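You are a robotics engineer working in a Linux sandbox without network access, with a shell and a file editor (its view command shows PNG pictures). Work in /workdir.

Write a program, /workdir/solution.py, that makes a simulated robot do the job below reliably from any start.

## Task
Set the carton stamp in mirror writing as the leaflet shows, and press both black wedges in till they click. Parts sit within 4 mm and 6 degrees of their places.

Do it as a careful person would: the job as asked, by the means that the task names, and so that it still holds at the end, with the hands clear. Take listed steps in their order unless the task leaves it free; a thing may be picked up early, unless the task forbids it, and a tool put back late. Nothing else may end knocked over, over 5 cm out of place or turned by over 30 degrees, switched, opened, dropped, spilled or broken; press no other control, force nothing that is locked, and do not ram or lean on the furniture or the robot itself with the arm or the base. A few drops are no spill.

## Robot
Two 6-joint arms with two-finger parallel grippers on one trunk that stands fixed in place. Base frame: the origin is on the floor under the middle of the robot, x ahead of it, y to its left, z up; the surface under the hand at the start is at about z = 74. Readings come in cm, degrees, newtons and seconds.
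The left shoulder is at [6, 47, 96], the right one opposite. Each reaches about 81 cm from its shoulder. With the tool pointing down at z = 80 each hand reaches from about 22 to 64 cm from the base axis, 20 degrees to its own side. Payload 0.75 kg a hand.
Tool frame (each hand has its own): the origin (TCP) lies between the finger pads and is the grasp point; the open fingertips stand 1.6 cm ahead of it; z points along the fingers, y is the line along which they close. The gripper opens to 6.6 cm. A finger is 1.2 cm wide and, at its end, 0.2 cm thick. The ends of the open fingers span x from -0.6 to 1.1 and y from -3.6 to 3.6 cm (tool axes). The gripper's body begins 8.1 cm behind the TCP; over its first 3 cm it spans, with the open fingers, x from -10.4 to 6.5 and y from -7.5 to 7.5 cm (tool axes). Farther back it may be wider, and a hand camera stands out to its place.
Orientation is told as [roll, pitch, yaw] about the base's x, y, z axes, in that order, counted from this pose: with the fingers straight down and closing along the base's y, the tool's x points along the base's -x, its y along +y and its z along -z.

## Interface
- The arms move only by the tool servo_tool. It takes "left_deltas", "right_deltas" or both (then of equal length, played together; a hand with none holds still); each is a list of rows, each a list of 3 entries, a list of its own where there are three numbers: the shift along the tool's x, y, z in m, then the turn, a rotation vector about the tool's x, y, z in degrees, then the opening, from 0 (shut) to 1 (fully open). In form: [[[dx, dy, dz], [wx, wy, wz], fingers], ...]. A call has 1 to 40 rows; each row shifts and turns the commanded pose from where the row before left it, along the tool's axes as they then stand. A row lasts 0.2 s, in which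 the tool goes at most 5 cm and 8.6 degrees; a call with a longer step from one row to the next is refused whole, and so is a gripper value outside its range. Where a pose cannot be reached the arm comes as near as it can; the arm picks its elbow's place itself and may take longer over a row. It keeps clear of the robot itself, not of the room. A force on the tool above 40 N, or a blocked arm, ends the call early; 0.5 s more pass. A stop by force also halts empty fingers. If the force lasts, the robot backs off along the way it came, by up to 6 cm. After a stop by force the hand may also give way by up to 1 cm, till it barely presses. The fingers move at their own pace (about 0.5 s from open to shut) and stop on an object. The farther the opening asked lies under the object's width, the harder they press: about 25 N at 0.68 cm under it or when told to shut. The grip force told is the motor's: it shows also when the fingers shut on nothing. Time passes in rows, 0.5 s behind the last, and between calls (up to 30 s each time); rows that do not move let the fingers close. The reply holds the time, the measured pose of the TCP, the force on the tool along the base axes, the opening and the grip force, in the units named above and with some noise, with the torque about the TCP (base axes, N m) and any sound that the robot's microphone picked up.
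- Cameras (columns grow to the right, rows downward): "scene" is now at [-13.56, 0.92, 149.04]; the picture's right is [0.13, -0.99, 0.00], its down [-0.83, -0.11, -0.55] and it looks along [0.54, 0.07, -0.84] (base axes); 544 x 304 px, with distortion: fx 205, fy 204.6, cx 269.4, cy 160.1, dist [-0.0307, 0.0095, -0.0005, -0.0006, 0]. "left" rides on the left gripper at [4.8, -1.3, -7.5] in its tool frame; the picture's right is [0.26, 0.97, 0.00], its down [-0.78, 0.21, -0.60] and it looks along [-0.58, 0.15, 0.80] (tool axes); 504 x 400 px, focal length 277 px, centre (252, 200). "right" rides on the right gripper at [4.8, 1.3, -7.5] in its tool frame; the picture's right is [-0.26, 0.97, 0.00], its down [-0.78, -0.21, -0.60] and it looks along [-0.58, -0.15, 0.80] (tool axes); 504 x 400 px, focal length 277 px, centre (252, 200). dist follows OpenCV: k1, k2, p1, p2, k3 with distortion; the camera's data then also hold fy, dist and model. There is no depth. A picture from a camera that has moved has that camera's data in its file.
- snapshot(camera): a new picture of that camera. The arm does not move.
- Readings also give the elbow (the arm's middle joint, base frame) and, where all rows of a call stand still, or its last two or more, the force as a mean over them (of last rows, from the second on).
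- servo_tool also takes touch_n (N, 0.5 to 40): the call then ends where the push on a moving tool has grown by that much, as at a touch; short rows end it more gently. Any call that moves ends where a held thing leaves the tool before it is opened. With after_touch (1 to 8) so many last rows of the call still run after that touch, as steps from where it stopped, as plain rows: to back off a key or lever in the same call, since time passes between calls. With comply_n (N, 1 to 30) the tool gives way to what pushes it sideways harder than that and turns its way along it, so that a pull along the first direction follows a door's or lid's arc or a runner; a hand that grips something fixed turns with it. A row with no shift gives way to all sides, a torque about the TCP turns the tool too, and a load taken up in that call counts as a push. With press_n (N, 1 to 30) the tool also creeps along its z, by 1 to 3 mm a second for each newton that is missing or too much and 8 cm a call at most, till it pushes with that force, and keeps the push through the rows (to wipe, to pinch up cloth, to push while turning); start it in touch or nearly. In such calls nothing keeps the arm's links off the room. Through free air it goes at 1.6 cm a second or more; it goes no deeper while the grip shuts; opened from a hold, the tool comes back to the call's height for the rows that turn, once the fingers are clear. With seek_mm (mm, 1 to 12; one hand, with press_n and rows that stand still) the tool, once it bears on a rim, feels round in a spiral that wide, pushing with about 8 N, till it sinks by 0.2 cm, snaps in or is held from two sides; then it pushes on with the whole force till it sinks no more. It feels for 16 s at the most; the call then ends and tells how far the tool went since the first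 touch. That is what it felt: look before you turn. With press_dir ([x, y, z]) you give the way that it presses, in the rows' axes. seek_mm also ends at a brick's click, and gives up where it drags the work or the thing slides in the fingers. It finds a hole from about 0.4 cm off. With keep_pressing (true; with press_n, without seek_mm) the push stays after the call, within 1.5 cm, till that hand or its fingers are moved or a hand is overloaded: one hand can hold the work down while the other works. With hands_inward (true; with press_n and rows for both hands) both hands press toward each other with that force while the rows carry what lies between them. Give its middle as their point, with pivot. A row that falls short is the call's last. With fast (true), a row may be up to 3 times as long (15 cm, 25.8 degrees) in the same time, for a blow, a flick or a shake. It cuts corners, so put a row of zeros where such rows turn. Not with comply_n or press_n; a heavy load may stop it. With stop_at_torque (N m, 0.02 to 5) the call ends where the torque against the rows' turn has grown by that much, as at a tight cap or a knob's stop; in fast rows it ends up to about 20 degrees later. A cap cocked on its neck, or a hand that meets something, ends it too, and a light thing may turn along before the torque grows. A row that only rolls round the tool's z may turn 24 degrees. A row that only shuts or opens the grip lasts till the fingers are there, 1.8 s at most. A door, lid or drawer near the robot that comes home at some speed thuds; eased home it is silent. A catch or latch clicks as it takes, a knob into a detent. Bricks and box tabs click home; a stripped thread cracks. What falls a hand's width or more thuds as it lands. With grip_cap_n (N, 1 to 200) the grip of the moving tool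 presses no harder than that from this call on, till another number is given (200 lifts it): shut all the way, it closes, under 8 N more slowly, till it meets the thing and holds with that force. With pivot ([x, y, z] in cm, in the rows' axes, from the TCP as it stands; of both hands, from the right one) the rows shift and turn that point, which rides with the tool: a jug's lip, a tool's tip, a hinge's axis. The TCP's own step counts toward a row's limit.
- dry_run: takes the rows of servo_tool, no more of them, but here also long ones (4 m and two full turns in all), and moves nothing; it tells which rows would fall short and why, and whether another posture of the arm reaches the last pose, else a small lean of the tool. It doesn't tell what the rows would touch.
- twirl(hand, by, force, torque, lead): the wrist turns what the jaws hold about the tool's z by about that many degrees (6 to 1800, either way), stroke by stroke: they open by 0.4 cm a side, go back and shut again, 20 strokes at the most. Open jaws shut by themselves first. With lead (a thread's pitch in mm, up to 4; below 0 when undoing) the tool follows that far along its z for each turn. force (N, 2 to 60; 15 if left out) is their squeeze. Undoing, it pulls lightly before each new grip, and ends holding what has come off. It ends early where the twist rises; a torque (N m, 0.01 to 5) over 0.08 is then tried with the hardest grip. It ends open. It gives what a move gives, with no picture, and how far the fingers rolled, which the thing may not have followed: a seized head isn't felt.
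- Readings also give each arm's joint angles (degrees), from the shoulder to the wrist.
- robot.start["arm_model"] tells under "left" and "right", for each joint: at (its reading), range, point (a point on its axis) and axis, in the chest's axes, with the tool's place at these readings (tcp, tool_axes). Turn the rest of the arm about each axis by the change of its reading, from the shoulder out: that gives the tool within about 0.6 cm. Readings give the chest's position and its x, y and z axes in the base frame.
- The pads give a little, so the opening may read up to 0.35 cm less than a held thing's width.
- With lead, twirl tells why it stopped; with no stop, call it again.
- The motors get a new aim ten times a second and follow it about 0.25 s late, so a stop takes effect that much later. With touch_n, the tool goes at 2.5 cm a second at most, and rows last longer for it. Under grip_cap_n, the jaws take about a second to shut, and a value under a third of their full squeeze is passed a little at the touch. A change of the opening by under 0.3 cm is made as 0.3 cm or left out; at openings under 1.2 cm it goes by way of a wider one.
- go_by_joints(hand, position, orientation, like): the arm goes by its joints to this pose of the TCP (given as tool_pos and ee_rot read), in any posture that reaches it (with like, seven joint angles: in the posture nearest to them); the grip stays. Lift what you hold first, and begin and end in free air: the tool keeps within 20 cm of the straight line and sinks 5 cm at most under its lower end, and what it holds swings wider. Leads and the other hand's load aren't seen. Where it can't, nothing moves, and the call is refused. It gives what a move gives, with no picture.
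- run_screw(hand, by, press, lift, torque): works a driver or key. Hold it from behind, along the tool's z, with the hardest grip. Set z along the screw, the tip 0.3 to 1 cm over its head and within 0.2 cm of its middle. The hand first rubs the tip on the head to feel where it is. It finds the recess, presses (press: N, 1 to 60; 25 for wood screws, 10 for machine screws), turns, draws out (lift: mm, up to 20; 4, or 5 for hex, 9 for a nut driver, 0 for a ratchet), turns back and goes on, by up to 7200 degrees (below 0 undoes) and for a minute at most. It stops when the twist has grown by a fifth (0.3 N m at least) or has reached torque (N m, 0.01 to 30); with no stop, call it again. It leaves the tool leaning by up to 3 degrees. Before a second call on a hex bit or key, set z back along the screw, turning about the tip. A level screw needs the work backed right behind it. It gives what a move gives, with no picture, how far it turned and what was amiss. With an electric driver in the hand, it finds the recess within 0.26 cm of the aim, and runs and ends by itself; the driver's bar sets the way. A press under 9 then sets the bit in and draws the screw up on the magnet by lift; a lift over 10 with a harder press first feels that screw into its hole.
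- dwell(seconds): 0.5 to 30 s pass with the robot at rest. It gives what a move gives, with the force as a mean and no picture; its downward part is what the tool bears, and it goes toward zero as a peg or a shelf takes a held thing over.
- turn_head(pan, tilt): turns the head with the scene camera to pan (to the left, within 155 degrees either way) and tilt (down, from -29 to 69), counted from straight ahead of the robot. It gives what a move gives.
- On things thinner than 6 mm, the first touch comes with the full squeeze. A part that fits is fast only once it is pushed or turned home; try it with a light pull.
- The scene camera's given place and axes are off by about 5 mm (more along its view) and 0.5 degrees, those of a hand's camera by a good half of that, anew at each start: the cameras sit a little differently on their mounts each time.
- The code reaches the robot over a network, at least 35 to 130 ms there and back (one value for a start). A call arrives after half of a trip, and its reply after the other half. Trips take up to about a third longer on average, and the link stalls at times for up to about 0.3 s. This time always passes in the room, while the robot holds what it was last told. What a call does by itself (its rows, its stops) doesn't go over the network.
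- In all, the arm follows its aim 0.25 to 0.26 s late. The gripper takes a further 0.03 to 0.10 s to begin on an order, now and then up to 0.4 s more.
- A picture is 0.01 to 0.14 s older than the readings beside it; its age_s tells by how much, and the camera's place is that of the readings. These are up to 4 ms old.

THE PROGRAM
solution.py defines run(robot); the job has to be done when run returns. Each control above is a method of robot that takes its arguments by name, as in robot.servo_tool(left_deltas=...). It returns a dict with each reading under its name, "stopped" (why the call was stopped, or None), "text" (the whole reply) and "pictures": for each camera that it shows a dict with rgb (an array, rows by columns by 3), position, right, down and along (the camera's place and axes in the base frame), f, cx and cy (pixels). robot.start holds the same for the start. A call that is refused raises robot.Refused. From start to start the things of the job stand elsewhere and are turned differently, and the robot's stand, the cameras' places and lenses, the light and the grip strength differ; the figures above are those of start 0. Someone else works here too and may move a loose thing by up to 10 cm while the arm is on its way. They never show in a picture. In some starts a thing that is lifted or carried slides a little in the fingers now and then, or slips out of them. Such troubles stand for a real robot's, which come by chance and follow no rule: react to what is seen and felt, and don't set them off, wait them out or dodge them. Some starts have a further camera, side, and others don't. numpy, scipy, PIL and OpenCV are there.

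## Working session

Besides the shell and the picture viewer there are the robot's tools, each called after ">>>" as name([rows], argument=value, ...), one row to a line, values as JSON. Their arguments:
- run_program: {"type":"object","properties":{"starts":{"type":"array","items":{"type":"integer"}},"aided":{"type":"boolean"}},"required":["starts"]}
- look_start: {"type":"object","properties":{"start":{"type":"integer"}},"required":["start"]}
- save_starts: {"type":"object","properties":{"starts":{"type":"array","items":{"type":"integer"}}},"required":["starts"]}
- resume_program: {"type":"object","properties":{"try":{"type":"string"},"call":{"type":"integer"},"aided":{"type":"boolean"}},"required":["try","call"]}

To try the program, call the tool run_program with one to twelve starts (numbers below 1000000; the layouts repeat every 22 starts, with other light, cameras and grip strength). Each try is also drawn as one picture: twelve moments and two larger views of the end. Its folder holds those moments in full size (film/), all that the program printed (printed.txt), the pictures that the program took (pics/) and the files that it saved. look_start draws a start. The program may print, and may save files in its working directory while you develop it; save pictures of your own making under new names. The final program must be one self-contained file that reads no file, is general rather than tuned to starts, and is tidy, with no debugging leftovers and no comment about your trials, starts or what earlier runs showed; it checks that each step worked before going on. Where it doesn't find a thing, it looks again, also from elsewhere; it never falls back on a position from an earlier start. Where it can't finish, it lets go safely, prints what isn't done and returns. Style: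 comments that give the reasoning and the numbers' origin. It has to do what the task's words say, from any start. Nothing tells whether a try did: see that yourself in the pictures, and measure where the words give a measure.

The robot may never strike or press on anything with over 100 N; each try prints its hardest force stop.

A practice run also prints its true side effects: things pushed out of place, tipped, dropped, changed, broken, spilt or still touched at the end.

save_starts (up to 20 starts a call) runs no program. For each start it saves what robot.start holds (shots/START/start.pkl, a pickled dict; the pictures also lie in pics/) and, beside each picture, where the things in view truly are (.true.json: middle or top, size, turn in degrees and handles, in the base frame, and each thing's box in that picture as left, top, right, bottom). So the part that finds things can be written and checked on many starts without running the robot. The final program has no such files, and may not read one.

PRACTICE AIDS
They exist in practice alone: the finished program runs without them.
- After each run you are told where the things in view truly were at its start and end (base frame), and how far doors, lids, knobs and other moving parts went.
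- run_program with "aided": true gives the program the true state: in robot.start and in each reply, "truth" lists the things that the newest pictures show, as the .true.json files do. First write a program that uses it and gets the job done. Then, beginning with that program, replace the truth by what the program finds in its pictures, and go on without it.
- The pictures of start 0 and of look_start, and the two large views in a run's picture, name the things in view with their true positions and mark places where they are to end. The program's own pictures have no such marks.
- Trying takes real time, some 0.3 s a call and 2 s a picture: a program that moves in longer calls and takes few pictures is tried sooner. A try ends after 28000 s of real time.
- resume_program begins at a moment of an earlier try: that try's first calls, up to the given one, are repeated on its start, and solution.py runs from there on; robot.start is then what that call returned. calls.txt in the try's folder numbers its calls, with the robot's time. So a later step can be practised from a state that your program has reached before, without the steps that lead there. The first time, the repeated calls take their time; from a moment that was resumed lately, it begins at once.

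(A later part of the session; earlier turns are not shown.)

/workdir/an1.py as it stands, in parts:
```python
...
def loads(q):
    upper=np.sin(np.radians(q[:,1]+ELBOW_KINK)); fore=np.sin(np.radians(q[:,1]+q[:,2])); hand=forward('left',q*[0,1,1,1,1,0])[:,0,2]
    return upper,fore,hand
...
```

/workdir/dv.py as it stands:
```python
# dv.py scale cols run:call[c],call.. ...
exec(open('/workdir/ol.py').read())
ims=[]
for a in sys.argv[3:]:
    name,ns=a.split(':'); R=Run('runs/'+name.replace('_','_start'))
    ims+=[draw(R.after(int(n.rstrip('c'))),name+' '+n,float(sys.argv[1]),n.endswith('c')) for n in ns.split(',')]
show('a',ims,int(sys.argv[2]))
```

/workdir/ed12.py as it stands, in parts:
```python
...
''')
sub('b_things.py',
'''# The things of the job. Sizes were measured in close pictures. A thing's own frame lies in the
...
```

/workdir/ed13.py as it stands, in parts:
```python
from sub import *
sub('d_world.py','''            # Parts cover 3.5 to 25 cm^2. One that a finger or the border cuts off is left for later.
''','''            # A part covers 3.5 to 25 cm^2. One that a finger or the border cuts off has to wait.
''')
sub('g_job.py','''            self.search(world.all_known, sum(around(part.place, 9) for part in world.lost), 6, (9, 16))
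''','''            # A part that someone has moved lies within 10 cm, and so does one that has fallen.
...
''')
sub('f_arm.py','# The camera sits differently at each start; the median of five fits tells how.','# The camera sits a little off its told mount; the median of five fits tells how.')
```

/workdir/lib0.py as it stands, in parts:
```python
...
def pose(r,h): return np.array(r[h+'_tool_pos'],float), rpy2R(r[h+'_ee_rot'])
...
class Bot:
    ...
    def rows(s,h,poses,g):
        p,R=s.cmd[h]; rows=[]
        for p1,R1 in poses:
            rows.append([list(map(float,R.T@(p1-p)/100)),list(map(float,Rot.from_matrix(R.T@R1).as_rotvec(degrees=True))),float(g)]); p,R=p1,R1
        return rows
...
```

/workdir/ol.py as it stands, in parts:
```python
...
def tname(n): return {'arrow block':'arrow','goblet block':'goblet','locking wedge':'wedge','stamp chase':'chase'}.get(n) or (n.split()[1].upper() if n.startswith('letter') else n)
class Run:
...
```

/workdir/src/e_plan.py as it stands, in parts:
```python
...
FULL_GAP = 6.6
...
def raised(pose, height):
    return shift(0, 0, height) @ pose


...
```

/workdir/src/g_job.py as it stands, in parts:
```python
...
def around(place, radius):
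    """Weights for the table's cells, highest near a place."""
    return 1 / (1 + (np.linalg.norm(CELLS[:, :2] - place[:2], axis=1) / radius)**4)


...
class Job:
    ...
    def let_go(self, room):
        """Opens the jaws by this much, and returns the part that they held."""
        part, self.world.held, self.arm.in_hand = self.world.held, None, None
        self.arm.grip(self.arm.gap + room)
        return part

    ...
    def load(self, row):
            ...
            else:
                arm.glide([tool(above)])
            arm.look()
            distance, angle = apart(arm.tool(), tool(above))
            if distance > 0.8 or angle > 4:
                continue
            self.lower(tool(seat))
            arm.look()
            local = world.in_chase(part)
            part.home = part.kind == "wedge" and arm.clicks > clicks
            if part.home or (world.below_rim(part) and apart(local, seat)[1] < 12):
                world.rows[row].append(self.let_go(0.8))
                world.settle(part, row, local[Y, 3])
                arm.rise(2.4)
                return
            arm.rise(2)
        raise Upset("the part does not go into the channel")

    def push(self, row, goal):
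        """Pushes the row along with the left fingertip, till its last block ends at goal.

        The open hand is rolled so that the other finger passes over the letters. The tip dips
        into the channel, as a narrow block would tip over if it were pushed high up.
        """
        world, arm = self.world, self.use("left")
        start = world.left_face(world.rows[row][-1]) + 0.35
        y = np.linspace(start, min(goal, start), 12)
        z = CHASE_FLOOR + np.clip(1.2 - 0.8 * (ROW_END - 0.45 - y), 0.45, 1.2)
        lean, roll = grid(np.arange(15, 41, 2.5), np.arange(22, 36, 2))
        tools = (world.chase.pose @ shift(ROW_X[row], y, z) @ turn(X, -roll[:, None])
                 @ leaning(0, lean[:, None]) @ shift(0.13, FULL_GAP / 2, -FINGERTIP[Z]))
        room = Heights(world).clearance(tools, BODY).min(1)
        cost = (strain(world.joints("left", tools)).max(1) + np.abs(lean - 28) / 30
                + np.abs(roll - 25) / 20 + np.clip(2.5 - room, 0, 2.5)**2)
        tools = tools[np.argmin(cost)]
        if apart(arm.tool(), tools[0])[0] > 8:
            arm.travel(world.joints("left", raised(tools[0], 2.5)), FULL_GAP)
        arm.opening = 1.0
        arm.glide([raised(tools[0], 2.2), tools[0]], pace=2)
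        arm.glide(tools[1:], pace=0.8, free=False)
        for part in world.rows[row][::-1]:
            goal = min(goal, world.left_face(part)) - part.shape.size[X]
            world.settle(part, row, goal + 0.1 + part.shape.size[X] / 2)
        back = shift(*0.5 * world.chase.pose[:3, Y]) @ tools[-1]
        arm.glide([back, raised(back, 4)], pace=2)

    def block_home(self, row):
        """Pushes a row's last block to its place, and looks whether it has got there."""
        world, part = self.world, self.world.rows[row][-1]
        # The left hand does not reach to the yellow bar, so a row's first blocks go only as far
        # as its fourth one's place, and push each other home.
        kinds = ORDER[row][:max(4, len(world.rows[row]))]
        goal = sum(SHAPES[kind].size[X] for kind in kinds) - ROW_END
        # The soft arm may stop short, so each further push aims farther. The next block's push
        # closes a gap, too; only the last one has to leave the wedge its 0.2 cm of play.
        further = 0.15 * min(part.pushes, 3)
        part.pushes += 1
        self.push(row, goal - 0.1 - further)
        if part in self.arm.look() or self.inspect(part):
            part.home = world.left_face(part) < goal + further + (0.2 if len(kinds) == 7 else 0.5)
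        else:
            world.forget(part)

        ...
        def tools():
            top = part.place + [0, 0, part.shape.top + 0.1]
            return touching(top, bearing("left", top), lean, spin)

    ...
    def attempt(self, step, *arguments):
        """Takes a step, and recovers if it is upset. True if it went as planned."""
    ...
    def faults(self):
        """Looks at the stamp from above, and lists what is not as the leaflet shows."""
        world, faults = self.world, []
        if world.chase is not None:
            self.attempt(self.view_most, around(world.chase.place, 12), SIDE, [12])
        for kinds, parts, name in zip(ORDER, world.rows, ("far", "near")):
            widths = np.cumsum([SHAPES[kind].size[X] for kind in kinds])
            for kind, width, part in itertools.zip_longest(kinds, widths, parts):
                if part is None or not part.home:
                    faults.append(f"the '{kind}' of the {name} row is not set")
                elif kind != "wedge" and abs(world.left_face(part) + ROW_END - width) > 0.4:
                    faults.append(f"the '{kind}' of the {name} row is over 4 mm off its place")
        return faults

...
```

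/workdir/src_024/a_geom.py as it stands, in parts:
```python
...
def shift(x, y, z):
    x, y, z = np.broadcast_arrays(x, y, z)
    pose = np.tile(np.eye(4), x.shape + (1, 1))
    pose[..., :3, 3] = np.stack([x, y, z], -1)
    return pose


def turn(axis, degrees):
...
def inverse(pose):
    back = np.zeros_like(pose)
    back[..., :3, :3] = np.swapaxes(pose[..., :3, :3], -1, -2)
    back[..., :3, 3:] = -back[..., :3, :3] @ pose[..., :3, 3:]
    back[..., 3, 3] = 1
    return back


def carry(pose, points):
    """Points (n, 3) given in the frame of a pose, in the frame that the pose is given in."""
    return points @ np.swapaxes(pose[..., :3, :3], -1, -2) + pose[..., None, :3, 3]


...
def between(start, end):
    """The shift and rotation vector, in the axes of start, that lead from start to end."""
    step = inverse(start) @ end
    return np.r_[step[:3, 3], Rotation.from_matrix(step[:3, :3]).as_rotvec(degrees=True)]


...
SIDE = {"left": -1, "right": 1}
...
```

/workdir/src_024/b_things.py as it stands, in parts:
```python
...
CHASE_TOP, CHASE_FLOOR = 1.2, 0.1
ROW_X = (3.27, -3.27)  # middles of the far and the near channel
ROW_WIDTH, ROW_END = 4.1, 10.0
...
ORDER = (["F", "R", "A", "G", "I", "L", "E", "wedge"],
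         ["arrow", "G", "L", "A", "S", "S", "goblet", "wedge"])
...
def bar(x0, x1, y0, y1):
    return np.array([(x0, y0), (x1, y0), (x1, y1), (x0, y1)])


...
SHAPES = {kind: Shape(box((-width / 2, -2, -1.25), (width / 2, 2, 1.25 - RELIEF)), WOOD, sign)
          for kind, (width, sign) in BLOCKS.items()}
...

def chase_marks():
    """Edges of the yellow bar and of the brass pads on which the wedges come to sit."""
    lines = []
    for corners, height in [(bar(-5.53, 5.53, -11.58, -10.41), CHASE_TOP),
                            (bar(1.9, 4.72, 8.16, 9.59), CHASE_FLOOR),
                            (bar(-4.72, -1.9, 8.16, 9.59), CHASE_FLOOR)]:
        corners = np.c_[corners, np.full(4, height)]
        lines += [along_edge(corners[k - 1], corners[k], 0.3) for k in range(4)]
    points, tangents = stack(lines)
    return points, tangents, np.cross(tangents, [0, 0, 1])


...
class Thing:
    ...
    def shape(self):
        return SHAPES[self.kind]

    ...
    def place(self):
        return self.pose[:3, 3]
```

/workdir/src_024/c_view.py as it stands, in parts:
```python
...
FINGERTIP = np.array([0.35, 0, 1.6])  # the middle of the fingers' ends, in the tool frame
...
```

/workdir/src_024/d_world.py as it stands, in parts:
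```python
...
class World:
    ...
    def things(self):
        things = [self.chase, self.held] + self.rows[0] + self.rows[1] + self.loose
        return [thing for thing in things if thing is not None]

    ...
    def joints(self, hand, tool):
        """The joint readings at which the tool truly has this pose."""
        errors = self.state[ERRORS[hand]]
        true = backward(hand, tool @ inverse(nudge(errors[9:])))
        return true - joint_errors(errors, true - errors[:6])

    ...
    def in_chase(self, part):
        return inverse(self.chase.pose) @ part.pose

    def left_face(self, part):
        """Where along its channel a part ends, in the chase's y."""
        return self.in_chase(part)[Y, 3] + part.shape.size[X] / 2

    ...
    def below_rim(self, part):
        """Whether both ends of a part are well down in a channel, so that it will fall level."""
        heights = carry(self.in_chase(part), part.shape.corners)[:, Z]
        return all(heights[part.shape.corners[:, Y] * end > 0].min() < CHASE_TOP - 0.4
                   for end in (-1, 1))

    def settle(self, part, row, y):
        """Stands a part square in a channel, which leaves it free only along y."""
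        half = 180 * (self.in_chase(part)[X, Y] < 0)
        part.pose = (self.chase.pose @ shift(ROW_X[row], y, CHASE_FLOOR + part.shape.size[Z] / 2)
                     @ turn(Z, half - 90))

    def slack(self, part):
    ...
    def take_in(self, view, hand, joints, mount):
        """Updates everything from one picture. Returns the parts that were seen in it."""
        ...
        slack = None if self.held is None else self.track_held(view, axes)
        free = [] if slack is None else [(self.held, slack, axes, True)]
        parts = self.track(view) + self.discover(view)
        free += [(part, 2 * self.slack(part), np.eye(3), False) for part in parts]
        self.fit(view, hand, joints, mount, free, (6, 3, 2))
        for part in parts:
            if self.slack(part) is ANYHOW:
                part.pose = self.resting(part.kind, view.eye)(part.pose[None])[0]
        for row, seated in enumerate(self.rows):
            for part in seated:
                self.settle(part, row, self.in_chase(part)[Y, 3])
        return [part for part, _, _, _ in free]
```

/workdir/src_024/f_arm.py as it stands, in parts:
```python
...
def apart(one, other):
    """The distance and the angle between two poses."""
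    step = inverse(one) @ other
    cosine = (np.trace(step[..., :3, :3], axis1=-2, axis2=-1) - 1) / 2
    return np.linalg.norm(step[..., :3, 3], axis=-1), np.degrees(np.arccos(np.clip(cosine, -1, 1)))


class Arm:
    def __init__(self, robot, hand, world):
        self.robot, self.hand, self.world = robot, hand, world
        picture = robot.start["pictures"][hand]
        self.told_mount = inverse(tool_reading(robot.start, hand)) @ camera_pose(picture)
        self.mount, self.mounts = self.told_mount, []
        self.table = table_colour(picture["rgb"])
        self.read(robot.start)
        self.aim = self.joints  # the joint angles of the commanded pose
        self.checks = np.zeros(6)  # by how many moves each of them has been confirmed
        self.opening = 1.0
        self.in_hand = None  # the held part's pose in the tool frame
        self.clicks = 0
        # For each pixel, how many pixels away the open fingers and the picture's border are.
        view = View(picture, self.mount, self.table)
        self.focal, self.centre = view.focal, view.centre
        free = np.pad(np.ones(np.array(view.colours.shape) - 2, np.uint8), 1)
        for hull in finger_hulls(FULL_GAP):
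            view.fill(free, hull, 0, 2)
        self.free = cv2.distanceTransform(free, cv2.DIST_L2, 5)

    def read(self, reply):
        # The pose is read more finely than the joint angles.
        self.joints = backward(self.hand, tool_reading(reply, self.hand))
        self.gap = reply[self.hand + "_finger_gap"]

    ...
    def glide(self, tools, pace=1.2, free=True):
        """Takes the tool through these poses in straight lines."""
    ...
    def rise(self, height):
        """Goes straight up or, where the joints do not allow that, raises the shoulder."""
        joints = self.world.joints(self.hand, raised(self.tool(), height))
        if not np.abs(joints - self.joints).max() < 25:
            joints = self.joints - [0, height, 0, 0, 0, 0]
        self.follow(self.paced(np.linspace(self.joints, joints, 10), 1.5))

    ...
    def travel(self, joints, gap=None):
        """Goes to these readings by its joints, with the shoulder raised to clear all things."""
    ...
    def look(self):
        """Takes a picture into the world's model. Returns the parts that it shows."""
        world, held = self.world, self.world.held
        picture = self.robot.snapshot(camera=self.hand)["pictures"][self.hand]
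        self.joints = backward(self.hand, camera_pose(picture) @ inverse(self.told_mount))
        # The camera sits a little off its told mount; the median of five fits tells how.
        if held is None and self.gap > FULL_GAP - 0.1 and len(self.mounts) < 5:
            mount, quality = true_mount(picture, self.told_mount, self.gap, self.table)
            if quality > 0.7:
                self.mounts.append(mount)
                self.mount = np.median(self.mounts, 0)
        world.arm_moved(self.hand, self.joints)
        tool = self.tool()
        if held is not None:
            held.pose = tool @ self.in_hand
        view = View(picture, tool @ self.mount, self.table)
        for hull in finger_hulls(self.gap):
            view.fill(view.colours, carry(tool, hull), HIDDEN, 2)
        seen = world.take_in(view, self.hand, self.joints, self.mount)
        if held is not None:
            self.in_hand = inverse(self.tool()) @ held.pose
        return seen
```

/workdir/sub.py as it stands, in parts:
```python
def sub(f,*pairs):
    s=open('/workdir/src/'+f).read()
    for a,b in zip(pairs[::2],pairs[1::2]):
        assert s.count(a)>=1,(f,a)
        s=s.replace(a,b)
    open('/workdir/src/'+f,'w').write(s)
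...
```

View /workdir/v/a.png

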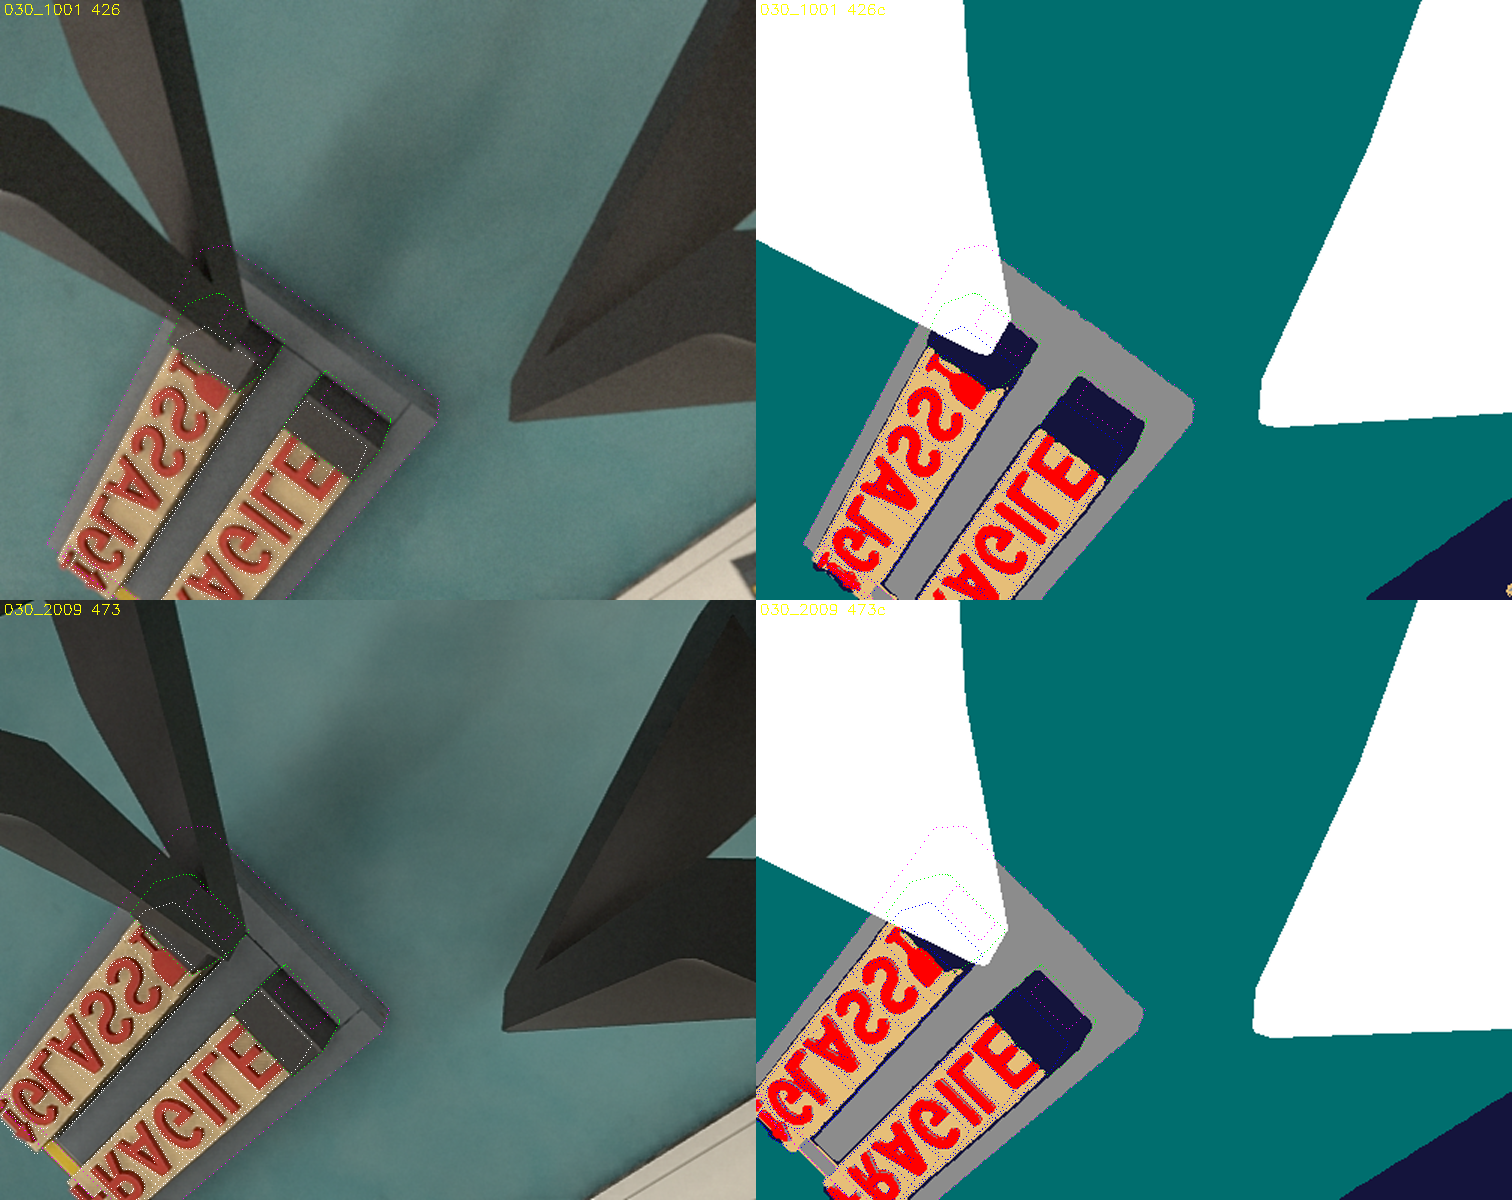

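```bash
cd /workdir && python lg.py 030_start9 396 460; echo; python lg.py 030_start2009 50 85; echo; python lg.py 030_start2007 280 300; echo; python lg.py 030_start1001 170 180
```

```text
396 look l go / 396 TAKE goblet [37.4 -7.2 75.2] left w2.0 sk0 cost 0.2 q[ 51. 59. 55. 31. 55. 104.] goal None / 399 trim 2 [ 0. 0.15 -0.06] / 400 grip 1.89 / 401 LOAD 1 / 403 look l go G L A S S / 407 lower 4 [-0.06 -0.05 0.01] / 408 look l go S S / 410 BLOCK_HOME 1 / 414 look l F R A G I L E A S S go we / 414 BLOCK_HOME 1 / 418 look l F R A G I L A S S go we / 418 BLOCK_HOME 1 / 422 look l F R A G I L A S S we / 422 INSPECT goblet [50.9 1. 76.6] sure 0.0 / 424 look l R A G I L E we S S go / 424 BLOCK_HOME 1 / 428 look l F R A G I L A S S we / 428 INSPECT goblet [50.9 0.8 76.6] sure 0.0 / 430 look l A G I L A S go we / 430 BLOCK_HOME 1 / 436 look l F R A G I L A S S we / 436 INSPECT goblet [50.9 0.8 76.6] sure 0.0 / 438 look l F R A G I L E we S S / 438 inspect -> False / 438 FORGET goblet [50.94 0.82 76.55] / 440 ORIENT [ 0.48 -0.21] / 440 look l F R A G I L E we G L A S S go | 1.8s / 440 RESCUE goblet [50. 3.9 77.6] sure 0.0 / 442 look l E we S go / 442 TAKE goblet [50.9 3.5 76.7] left w4.0 sk3 cost 1.4 q[ 37. 59. 50. 23. 61. 115.] goal None / 445 grip 3.88 / 446 PUT_ASIDE / 446 SET_DOWN / 448 look l go / 451 PICK goblet [36. 10. 75.2] left w2.0 sk0 cost 0.6 q[50. 61. 50. 1. 95. 4.] goal None / 453 look l go / 453 TAKE goblet [36. 9.7 75.3] left w2.0 sk0 cost 0.6 q[50. 62. 49. 1. 96. 3.] goal None / 455 grip 1.89 / 456 LOAD 1 / 458 look l go G A S / 460 lower 2 [-0.04 0.02 0.07]

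51 look l G R / 51 TAKE R [36.3 6.7 75.3] left w2.8 sk0 cost 0.2 q[44. 63. 47. 23. 90. 38.] goal None / 55 trim 3 [ 0.16 -0.04 0.2 ] / 56 grip 2.7 / 57 LOAD 0 / 59 look l R F / 61 look l R / 63 lower 2 [-0.19 -0.56 0.23] / 64 look l R F / 67 look l R F / 69 lower 2 [-0.18 -0.16 0.28] / 70 look l R F / 71 UPSET the part does not go into the channel / 71 RECOVER / 72 grip 2.7 / 73 PUT_ASIDE / 73 SET_DOWN / 75 look l R A S / 78 PICK R [36. 7. 75.2] left w2.8 sk0 cost 0.6 q[ 58. 63. 46. -10. 91. -32.] goal None / 80 look l A R / 80 TAKE R [36.4 6.9 75.3] left w2.8 sk0 cost 0.6 q[ 58. 63. 45. -11. 91. -32.] goal None / 82 grip 2.7 / 83 LOAD 0 / 85 look l R F

281 look l F R ar G / 281 PICK L [70.8 41.1 75.3] left w2.2 sk0 cost 3.0 q[ 9. 52. 73. -30. 27. -135.] goal [36. 10. 75.2] / 283 look l L / 283 TAKE L [70.9 41. 75.3] left w2.2 sk0 cost 3.0 q[ 10. 52. 72. -31. 27. -133.] goal [36. 10. 75.2] / 286 grip 2.14 / 287 SET_DOWN / 289 look l L / 289 UPSET out of reach / 289 RECOVER / 290 grip 2.14 / 291 PUT_ASIDE / 291 SET_DOWN / 293 look l L A / 296 PICK L [36. 10. 76.] left w2.2 sk0 cost 1.5 q[ 33. 38. 117. 105. 45. -152.] goal None / 298 look l G L / 298 TAKE L [36.1 10. 76. ] left w2.2 sk0 cost 1.5 q[ 33. 38. 117. 105. 46. -152.] goal None / 300 grip 2.14

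171 BLOCK_HOME 0 / 175 look l A G I L E ar S go A / 175 PICK wedge [35.5 5.8 75.1] left w4.0 sk0 cost 3.3 q[ 49. 35. 116. 124. 23. -149.] goal None / 177 FORGET G [ 45.59 -28.48 75.25] / 177 look l R S we | R[ 0.3 -2.5 -0. ] / 177 TAKE wedge [35.4 6.1 75.1] left w4.0 sk0 cost 3.3 q[ 49. 36. 116. 126. 23. -151.] goal None / 179 grip 3.89 / 180 LOAD 0
```

```bash
cd /workdir && python dv.py 1 3 030_9:403,408,414,418,422,424,430,436,440 && python - <<'E'
exec(open('/workdir/ol.py').read())
R=Run('runs/030_start9')
for n in sorted(R.looks):
    if 400<n<445:
        T=[x for x in R.looks[n]['truth'] if tname(x['name'])=='goblet']
        a=pickle.loads(R.looks[n]['after']); W=a.world
        g=[t for t in W.things() if t.kind=='goblet']
        print(n,[(x['centre'],x['yaw'],x['tilt']) for x in T],[ (t.place, W.in_chase(t)[:3,3]) for t in g])
for n in range(408,437):
    c=R.calls[n]
    if c[1]!='snapshot': print(n,c[2],c[3]['left_tool_pos'],c[3]['left_wrist_force'])
E
```

```text
403 [([50.7, 3.1, 79.0], -89.0, 0)] [(array([50.88,  2.76, 78.86]), array([-3.34,  8.09,  3.66]))]
408 [([50.8, 3.0, 76.7], -90.0, 2)] [(array([50.96,  2.66, 76.61]), array([-3.26,  7.99,  1.41]))]
414 [([50.7, 2.0, 76.6], -91.0, 0)] [(array([50.95,  1.63, 76.55]), array([-3.27,  6.96,  1.35]))]
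418 [([50.7, 2.0, 76.6], -89.0, 0)] [(array([50.95,  1.67, 76.55]), array([-3.27,  7.  ,  1.35]))]
422 [([50.7, 2.8, 76.6], -90.0, 0)] [(array([50.95,  0.97, 76.55]), array([-3.27,  6.3 ,  1.35]))]
424 [([50.7, 2.8, 76.6], -90.0, 0)] [(array([50.95,  2.46, 76.55]), array([-3.27,  7.79,  1.35]))]
428 [([50.7, 2.8, 76.6], -89.0, 0)] [(array([50.95,  0.82, 76.55]), array([-3.27,  6.15,  1.35]))]
430 [([50.7, 2.8, 76.6], -89.0, 0)] [(array([50.95,  2.45, 76.55]), array([-3.27,  7.78,  1.35]))]
436 [([50.7, 3.7, 76.6], -90.0, 0)] [(array([50.94,  0.82, 76.55]), array([-3.27,  6.15,  1.35]))]
438 [([50.7, 3.7, 76.6], -90.0, 0)] [(array([50.94,  0.82, 76.55]), array([-3.27,  6.14,  1.35]))]
440 [([50.7, 3.7, 76.6], -90.0, 0)] [(array([49.98,  3.88, 77.62]), array([-4.25,  9.2 ,  2.42]))]
442 [([50.7, 3.7, 76.6], -90.0, 0)] [(array([50.92,  3.54, 76.72]), array([-3.31,  8.86,  1.52]))]
409 {'left_deltas': 1, 'fast': False} [49.8, 3.22, 77.75] [-10.6, 13.6, 1.2]
410 {'left_deltas': 6, 'fast': False} [49.83, 3.18, 80.5] [1.7, -1.2, -0.4]
411 {'left_deltas': 9, 'fast': False} [50.46, 1.96, 78.73] [2.9, -2.8, -2.1]
412 {'left_deltas': 7, 'fast': False} [50.45, 0.24, 78.1] [5.0, -5.6, -3.7]
413 {'left_deltas': 6, 'fast': False} [50.63, 0.33, 82.77] [1.0, -0.8, 0.9]
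415 {'left_deltas': 6, 'fast': False} [50.42, 0.74, 78.17] [8.5, -9.8, -2.8]
416 {'left_deltas': 5, 'fast': False} [50.43, 0.23, 78.1] [4.6, -5.4, -2.2]
417 {'left_deltas': 6, 'fast': False} [50.46, 0.53, 82.35] [0.4, 2.0, -0.4]
419 {'left_deltas': 6, 'fast': False} [50.27, 0.97, 78.09] [-8.0, 10.0, -0.7]
420 {'left_deltas': 5, 'fast': False} [50.51, 0.19, 77.91] [-5.1, 8.5, -1.1]
421 {'left_deltas': 6, 'fast': False} [50.43, 0.23, 82.44] [7.1, -8.3, -0.3]
423 {'left_deltas': 5, 'fast': True} [50.05, 1.55, 83.92] [9.1, -13.3, -0.4]
425 {'left_deltas': 10, 'fast': False} [50.36, 1.8, 78.31] [-2.7, 4.1, -1.4]
426 {'left_deltas': 7, 'fast': False} [50.66, 0.15, 78.01] [2.0, 1.3, -0.2]
427 {'left_deltas': 6, 'fast': False} [50.35, -0.08, 82.51] [8.1, -9.9, 0.1]
429 {'left_deltas': 28, 'fast': True} [51.46, 5.38, 82.48] [0.7, 0.1, -2.8]
431 {'left_deltas': 40, 'fast': False} [50.39, 1.88, 81.28] [-7.7, 7.5, 5.5]
432 {'left_deltas': 40, 'fast': False} [49.4, 1.2, 80.78] [-8.1, 1.9, 2.8]
433 {'left_deltas': 28, 'fast': False} [50.59, 1.12, 80.28] [-9.1, 11.3, 6.7]
434 {'left_deltas': 9, 'fast': False} [50.86, -0.53, 80.04] [-8.4, 9.8, 14.0]
435 {'left_deltas': 7, 'fast': False} [50.44, 0.23, 81.89] [9.6, -10.4, -0.7]
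```

View /workdir/v/a.png

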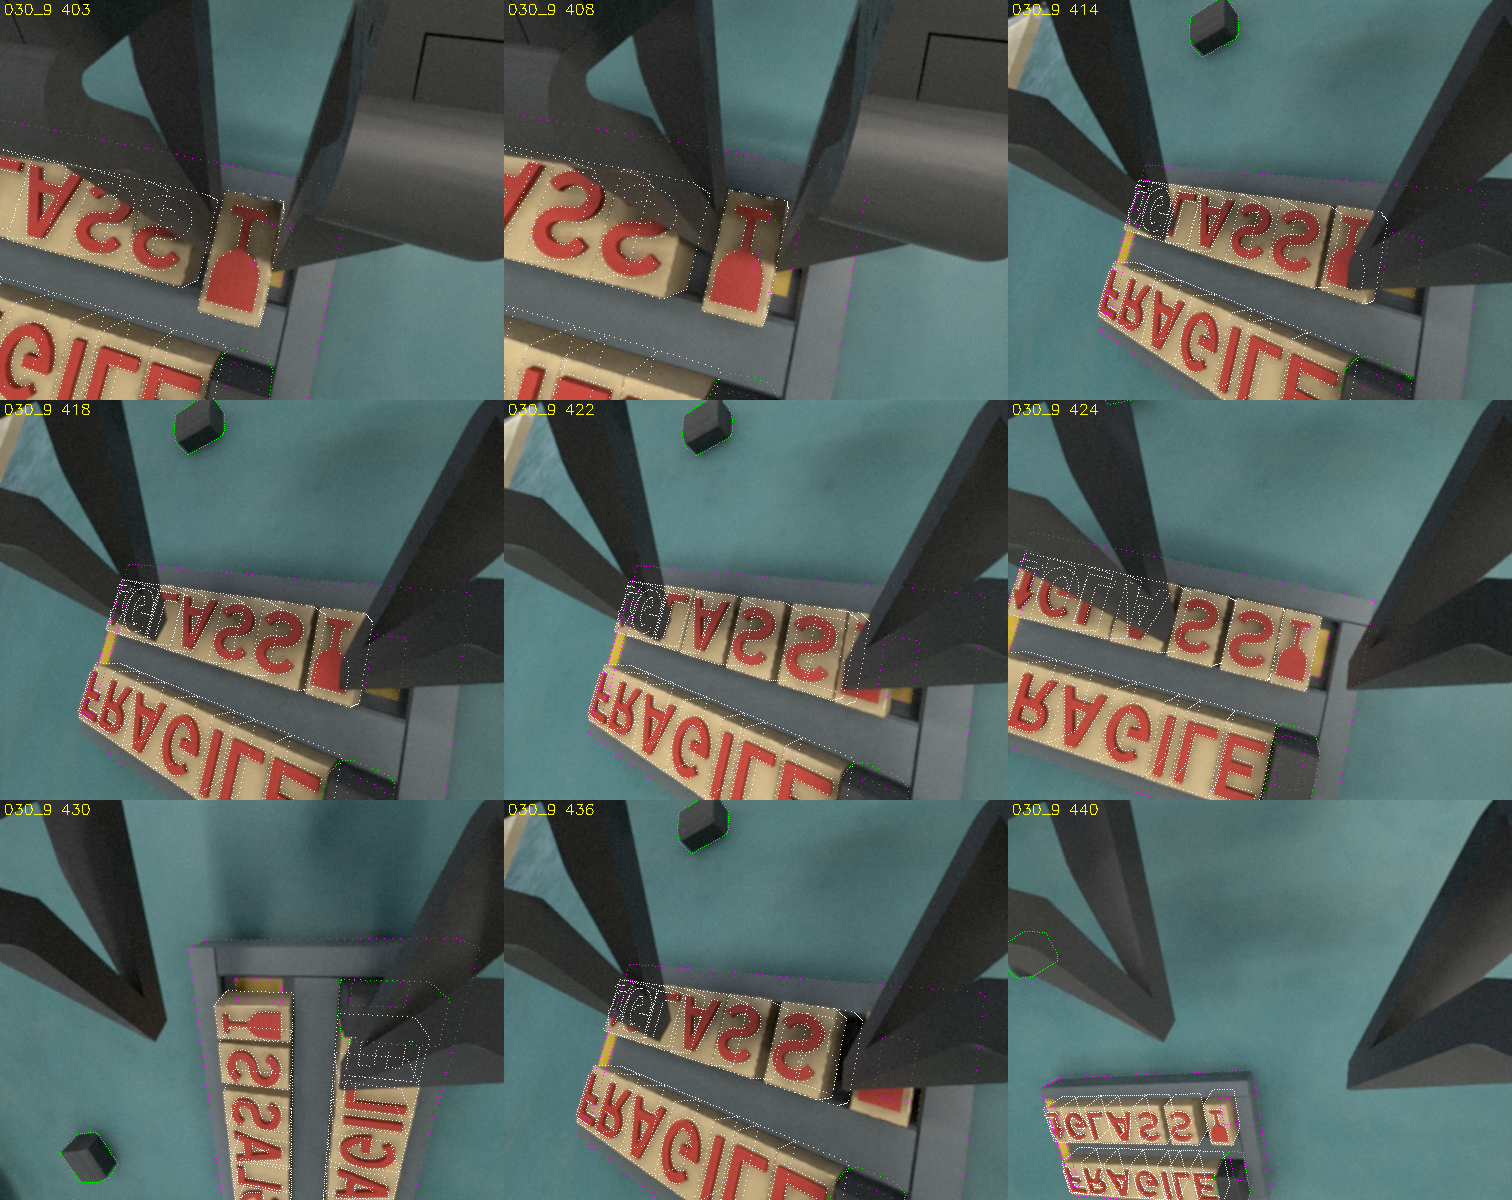

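```bash
cd /workdir && cat > t18.py <<'E'
exec(open('/workdir/ol.py').read())
import collections
tot=collections.Counter()
for d in sorted(glob.glob('runs/02[234]_*')+glob.glob('runs/03*')):
    try: R=Run(d)
    except Exception as e: continue
    marks=[m for m in R.L['marks'] if m[1]=='block_home']
    F=R.L['follows']; rows=[]
    for n,_,pk in marks:
        job=pickle.loads(pk); W=job.world
        row=1 if len(W.rows[0])==8 else 0
        part=W.rows[row][-1]; k=len(W.rows[row])
        f=[f for f in F if f['n']>n and not f['free']][0]
        tool=W.tool('left',f['q']); want=W.tool('left',f['path'][-1])
        tip=lambda t:carry(inverse(W.chase.pose)@t,np.array([[-0.13,-FULL_GAP/2,FINGERTIP[Z]]]))[0]
        goal=sum(SHAPES[x].size[X] for x in ORDER[row][:max(4,k)])-ROW_END
        nl=min(x for x in R.looks if x>f['n']); T=R.looks[nl]['truth'] or []
        cy=round(W.chase.place[Y]/5)*5
        T=[x for x in T if tname(x['name'])==part.kind and abs(x['centre'][0]-54-ROW_X[row])<1 and abs(x['centre'][1]-cy)<10]
        true=max([x['centre'][1] for x in T],default=np.nan)-cy+part.shape.size[X]/2-goal
        tot[(row,k,part.pushes>0)]+=1
        rows.append((n,row,k,part.kind,part.pushes,tip(want)-[ROW_X[row],goal,0],tip(tool)-[ROW_X[row],goal,0],true))
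    for i,r in enumerate(rows):
        if r[4]>0 or (i+1<len(rows) and rows[i+1][4]>0) or r[7]>0.25 and r[2]==7: print(d[5:],*r[:7],'%.1f'%r[7])
print(sorted(tot.items()))
E
python t18.py
```

```text
023_start31 407 1 7 goblet 0 [ 0.   -0.1   0.55] [0.16 0.07 0.45] 0.5
023_start31 411 1 7 goblet 1 [ 0.   -0.25  0.55] [0.13 0.02 0.38] 0.4
023_start31 415 1 7 goblet 2 [ 0.   -0.4   0.55] [0.2  0.09 0.35] 2.0
023_start38 143 0 7 E 0 [ 0.   -0.1   0.55] [-0.02  0.06  0.41] 0.4
023_start38 147 0 7 E 1 [ 0.   -0.25  0.55] [0.07 0.05 0.4 ] 0.4
023_start41 176 0 7 E 0 [ 0.   -0.1   0.55] [0.18 0.07 0.54] 0.8
023_start41 180 0 7 E 1 [ 0.   -0.25  0.55] [0.22 0.05 0.38] 0.6
023_start41 184 0 7 E 2 [ 0.   -0.4   0.55] [0.17 0.04 0.4 ] 0.8
023_start41 188 0 7 E 3 [ 0.   -0.55  0.55] [ 1.12 -0.2   2.3 ] -0.0
030_start9 188 0 7 E 0 [-0.   -0.1   0.55] [0.21 0.11 0.52] 0.4
030_start9 192 0 7 E 1 [-0.   -0.25  0.55] [0.12 0.1  0.38] -0.0
030_start9 410 1 7 goblet 0 [-0.   -0.1   0.55] [0.08 0.09 0.48] 0.4
030_start9 414 1 7 goblet 1 [-0.   -0.25  0.55] [0.09 0.1  0.49] 0.4
030_start9 418 1 7 goblet 2 [-0.   -0.4   0.55] [0.19 0.05 0.31] 1.2
030_start9 424 1 7 goblet 3 [-0.   -0.55  0.55] [0.31 0.05 0.46] 1.2
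030_start9 430 1 7 goblet 4 [-0.   -0.55  0.55] [ 0.46 -0.65  2.35] 2.1
[((0, 1, False), 37), ((0, 2, False), 37), ((0, 3, False), 37), ((0, 4, False), 37), ((0, 5, False), 37), ((0, 6, False), 37), ((0, 7, False), 37), ((0, 7, True), 5), ((1, 1, False), 36), ((1, 2, False), 36), ((1, 3, False), 36), ((1, 4, False), 36), ((1, 5, False), 36), ((1, 6, False), 36), ((1, 7, False), 38), ((1, 7, True), 6)]
```

```bash
cd /workdir && python dv.py 1 3 030_2009:51,59,61,64,67,70 && python - <<'E'
exec(open('/workdir/ol.py').read())
R=Run('runs/030_start2009')
for n in sorted(R.looks):
    if 50<n<76:
        T=[x for x in R.looks[n]['truth'] if tname(x['name'])=='R']
        a=pickle.loads(R.looks[n]['after']); W=a.world
        g=[t for t in W.things() if t.kind=='R'][0]
        print(n,[(x['centre'],x['yaw'],x['tilt']) for x in T],g.place, between(shift(3.27,0,1.35)@turn(Z,-90),W.in_chase(g)),W.below_rim(g),a.joints)
# joint differences from load pose to push start
import collections
for d in sorted(glob.glob('runs/030*'))[:6]:
    R=Run(d); out=[]
    for n,name,pk in R.L['marks']:
        if name=='block_home':
            f=[f for f in R.L['follows'] if f['n']>n][0]
            out.append(int(np.abs(f['q']-f['q0']).max()))
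    print(d,out)
E
```

```text
51 [([36.5, 6.4, 75.2], 89.0, 0)] [36.26  6.72 75.25] [ -1.45 -20.88  -1.3   -0.     0.   178.25] True [43.2  60.58 44.15 22.89 95.27 39.81]
59 [([57.2, 10.8, 78.0], -90.0, 12)] [57.01 11.27 77.95] [ -5.77  -0.08   1.4  -11.12   3.21   1.02] False [  41.62   49.54   66.35  -25.92   43.03 -122.38]
61 [([57.4, 10.9, 79.1], -90.0, 0)] [57.22 11.32 79.09] [-5.81  0.13  2.54  0.54 -0.01  0.21] False [ 43.17  44.74  79.05 -48.15  30.7  -99.68]
64 [([57.3, 10.3, 77.1], -89.0, 13)] [57.13 10.72 77.09] [-5.2   0.02  0.54 12.87 -0.07  1.22] False [ 43.5   47.58  78.2  -49.75  29.12 -97.36]
67 [([57.5, 10.8, 79.4], -90.0, 1)] [57.29 11.32 79.37] [-5.8   0.19  2.82  0.48 -0.23  0.11] False [  39.57   46.84   68.4   -18.76   40.18 -129.39]
70 [([57.3, 10.7, 77.2], -90.0, 14)] [57.15 11.14 77.07] [-5.62  0.05  0.52 13.54  1.33  0.2 ] False [  39.83   49.28   68.78  -19.82   37.78 -127.75]
75 [([36.1, 6.7, 77.8], -2.0, 4)] [35.8   7.11 77.78] [ -1.82 -21.34   1.23   0.9    0.8   88.99] False [ 58.31  47.37  67.25  -9.87  73.03 -29.59]
runs/030_start1001 [38, 38, 39, 39, 39, 27, 26, 35, 38, 37, 37, 32, 31, 30]
runs/030_start2003 [35, 32, 31, 35, 37, 31, 31, 44, 44, 27, 42, 44, 46, 47]
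runs/030_start2004 [37, 29, 32, 29, 33, 39, 36, 44, 43, 57, 43, 44, 47, 46]
runs/030_start2005 [41, 36, 43, 40, 37, 26, 23, 30, 32, 29, 33, 31, 31, 29]
runs/030_start2006 [40, 31, 32, 31, 31, 27, 31, 40, 37, 35, 37, 40, 42, 41]
runs/030_start2007 [31, 31, 29, 30, 33, 33, 30, 45, 41, 53, 39, 44, 61, 45]
```

View /workdir/v/a.png

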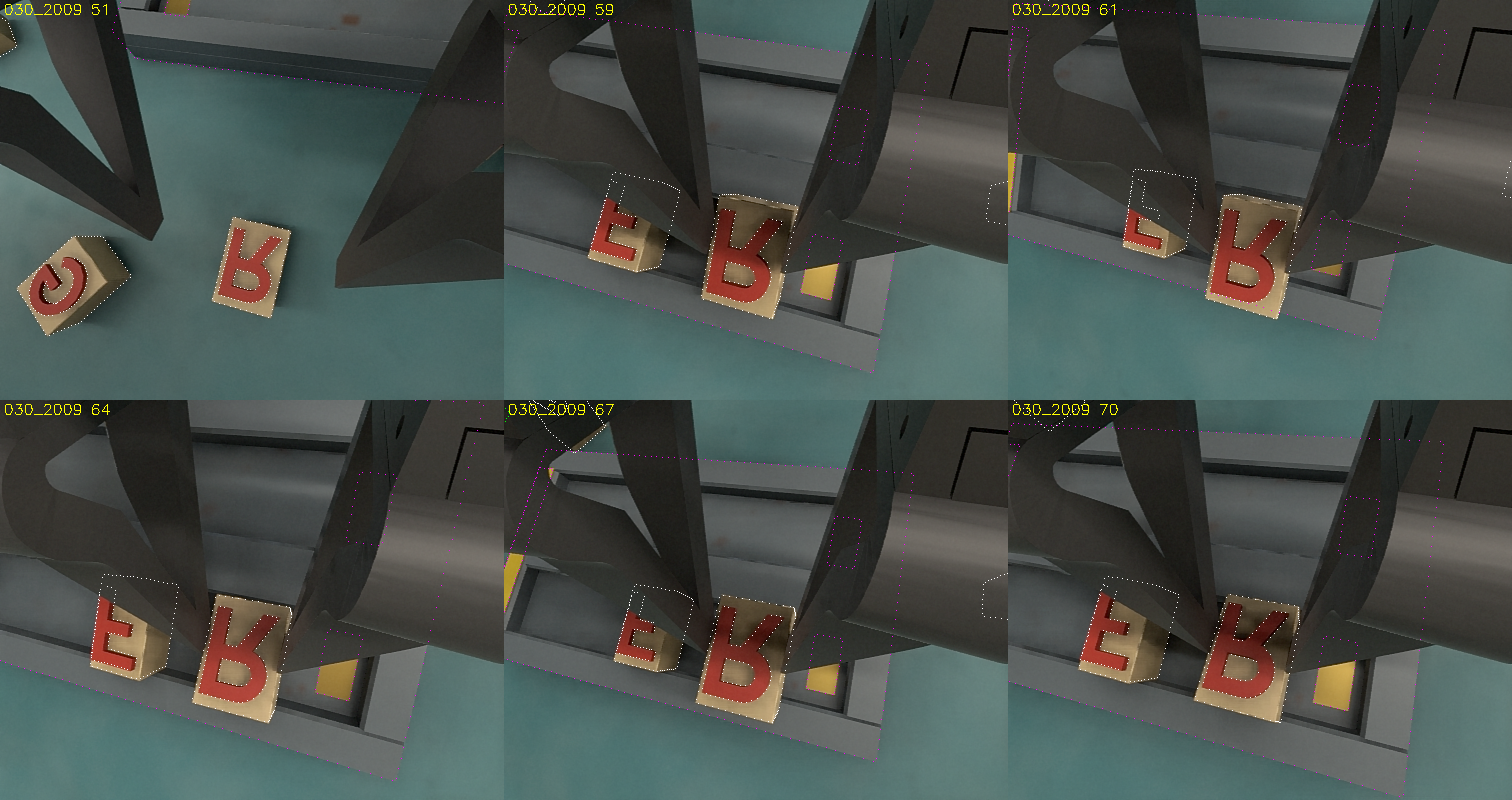

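```bash
cd /workdir && cp -r src src_030 && cat > ed14.py <<'E'
exec(open('/workdir/sub.py').read())
sub('d_world.py',
'''    def settle(self, part, row, y):
        """Stands a part square in a channel, which leaves it free only along y."""
        half = 180 * (self.in_chase(part)[X, Y] < 0)
        part.pose = (self.chase.pose @ shift(ROW_X[row], y, CHASE_FLOOR + part.shape.size[Z] / 2)
                     @ turn(Z, half - 90))
''',
'''    def settle(self, row, limit=ROW_END):
        """Stands a row's parts square in their channel, side by side and to the right of limit."""
        for part, end in reversed(list(zip(self.rows[row], ENDS[row]))):
            width, _, height = part.shape.size
            limit = max(end, min(limit, self.left_face(part))) - width
            part.pose = (self.chase.pose
                         @ shift(ROW_X[row], limit + width / 2, CHASE_FLOOR + height / 2)
                         @ turn(Z, 90 if self.in_chase(part)[X, Y] < 0 else -90))
''',
'''        for row, seated in enumerate(self.rows):
            for part in seated:
                self.settle(part, row, self.in_chase(part)[Y, 3])
''',
'''        for row in range(len(ORDER)):
            self.settle(row)
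''')
sub('b_things.py',
'''

def chase_marks():''',
'''# Where along the chase's y each part of a row ends when there is no gap up to the yellow bar.
ENDS = [np.cumsum([SHAPES[kind].size[X] for kind in kinds]) - ROW_END for kinds in ORDER]


def chase_marks():''')
sub('f_arm.py',
'''        self.clicks = 0
''',
'''        self.seen = []  # the parts in its last picture
        self.clicks = 0
''',
'''        seen = world.take_in(view, self.hand, self.joints, self.mount)
''',
'''        self.seen = world.take_in(view, self.hand, self.joints, self.mount)
''',
'''        return seen''','''        return self.seen''')
sub('g_job.py',
'''            local = world.in_chase(part)
            part.home = part.kind == "wedge" and arm.clicks > clicks
            if part.home or (world.below_rim(part) and apart(local, seat)[1] < 12):
                world.rows[row].append(self.let_go(0.8))
                world.settle(part, row, local[Y, 3])
''',
'''            part.home = part.kind == "wedge" and arm.clicks > clicks
            if part.home or (world.below_rim(part) and apart(world.in_chase(part), seat)[1] < 12):
                world.rows[row].append(self.let_go(0.8))
                world.settle(row)
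''',
'''        if apart(arm.tool(), tools[0])[0] > 8:
            arm.travel(world.joints("left", raised(tools[0], 2.5)), FULL_GAP)
        arm.opening = 1.0
        arm.glide([raised(tools[0], 2.2), tools[0]], pace=2)
        arm.glide(tools[1:], pace=0.8, free=False)
        for part in world.rows[row][::-1]:
            goal = min(goal, world.left_face(part)) - part.shape.size[X]
            world.settle(part, row, goal + 0.1 + part.shape.size[X] / 2)
        back = shift(*0.5 * world.chase.pose[:3, Y]) @ tools[-1]
        arm.glide([back, raised(back, 4)], pace=2)
''',
'''        # From the pose of loading it is a short glide, in which the wrist rolls by some 40 degrees.
        above = world.joints("left", raised(tools[0], 2.5))
        if apart(arm.tool(), tools[0])[0] > 8 or np.abs(above - arm.joints).max() > 70:
            arm.travel(above, FULL_GAP)
        arm.opening = 1.0
        arm.glide([raised(tools[0], 2.2), tools[0]], pace=2)
        # On top of the block it would stand at least 1.1 cm too high, and push nothing.
        if arm.tool()[Z, 3] < tools[0][Z, 3] + 0.7:
            arm.glide(tools[1:], pace=0.8, free=False)
            world.settle(row, goal + 0.1)
            # It backs off before it rises, lest the pad lift the block's edge.
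            arm.glide([shift(*0.7 * world.chase.pose[:3, Y]) @ arm.tool()], pace=0.4, free=False)
        arm.rise(4)
''',
'''        kinds = ORDER[row][:max(4, len(world.rows[row]))]
        goal = sum(SHAPES[kind].size[X] for kind in kinds) - ROW_END
''',
'''        count = max(4, len(world.rows[row]))
        goal = ENDS[row][count - 1]
''',
'''(0.2 if len(kinds) == 7 else 0.5)''','''(0.2 if count == 7 else 0.5)''',
'''        if world.chase is not None:
            self.attempt(self.view_most, around(world.chase.place, 12), SIDE, [12])
        for kinds, parts, name in zip(ORDER, world.rows, ("far", "near")):
            widths = np.cumsum([SHAPES[kind].size[X] for kind in kinds])
            for kind, width, part in itertools.zip_longest(kinds, widths, parts):
                if part is None or not part.home:
                    faults.append(f"the '{kind}' of the {name} row is not set")
                elif kind != "wedge" and abs(world.left_face(part) + ROW_END - width) > 0.4:
                    faults.append(f"the '{kind}' of the {name} row is over 4 mm off its place")
''',
'''        unseen = world.rows[0] + world.rows[1]
        for _ in range(5):
            weights = sum(around(part.place, 2) for part in unseen)
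            if unseen and self.attempt(self.view_most, weights, SIDE, [12]):
                unseen = [part for part in unseen if part not in self.arm.seen]
        for kinds, ends, parts, name in zip(ORDER, ENDS, world.rows, ("far", "near")):
            for kind, end, part in itertools.zip_longest(kinds, ends, parts):
                if part is None or not part.home:
                    faults.append(f"the '{kind}' of the {name} row is not set")
                elif part in unseen or world.left_face(part) > end + 0.4:
                    faults.append(f"the '{kind}' of the {name} row is not seen within 4 mm")
''')
E
python ed14.py && grep -n "settle" src/*.py && awk 'length>100' src/*.py; sed -n '/^SHAPES\["chase"\]/,+5p' src/b_things.py
python - <<'E'
exec(open('/workdir/ol.py').read())
v=[];h=[]
for d in sorted(glob.glob('runs/030*')):
    R=Run(d)
    for n,name,pk in R.L['marks']:
        if name=='block_home':
            W=pickle.loads(pk).world; F=R.L['follows']
            i=[i for i,f in enumerate(F) if f['n']>n and not f['free']][0]; f=F[i-1]
            v.append((W.tool('left',f['q'])-W.tool('left',f['path'][-1]))[:3,3])
v=np.array(v); print(np.percentile(v,[0,1,10,50,90,99,100],axis=0))
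E
```

```text
src/d_world.py:206:    def settle(self, row, limit=ROW_END):
src/d_world.py:458:            self.settle(row)
src/g_job.py:300:                world.settle(row)
src/g_job.py:332:            world.settle(row, goal + 0.1)
SHAPES["chase"] = Shape(box((-6.9, -11.6, -CHASE_TOP), (6.9, 11.6, CHASE_TOP)), GREY, spacing=0.4)
# Where along the chase's y each part of a row ends when there is no gap up to the yellow bar.
ENDS = [np.cumsum([SHAPES[kind].size[X] for kind in kinds]) - ROW_END for kinds in ORDER]


def chase_marks():
[[-0.23 -0.49 -0.39]
 [-0.21 -0.28 -0.27]
 [-0.11 -0.11 -0.2 ]
 [ 0.02  0.05 -0.03]
 [ 0.16  0.17  0.13]
 [ 0.25  0.3   0.72]
 [ 0.47  0.35  1.8 ]]
```

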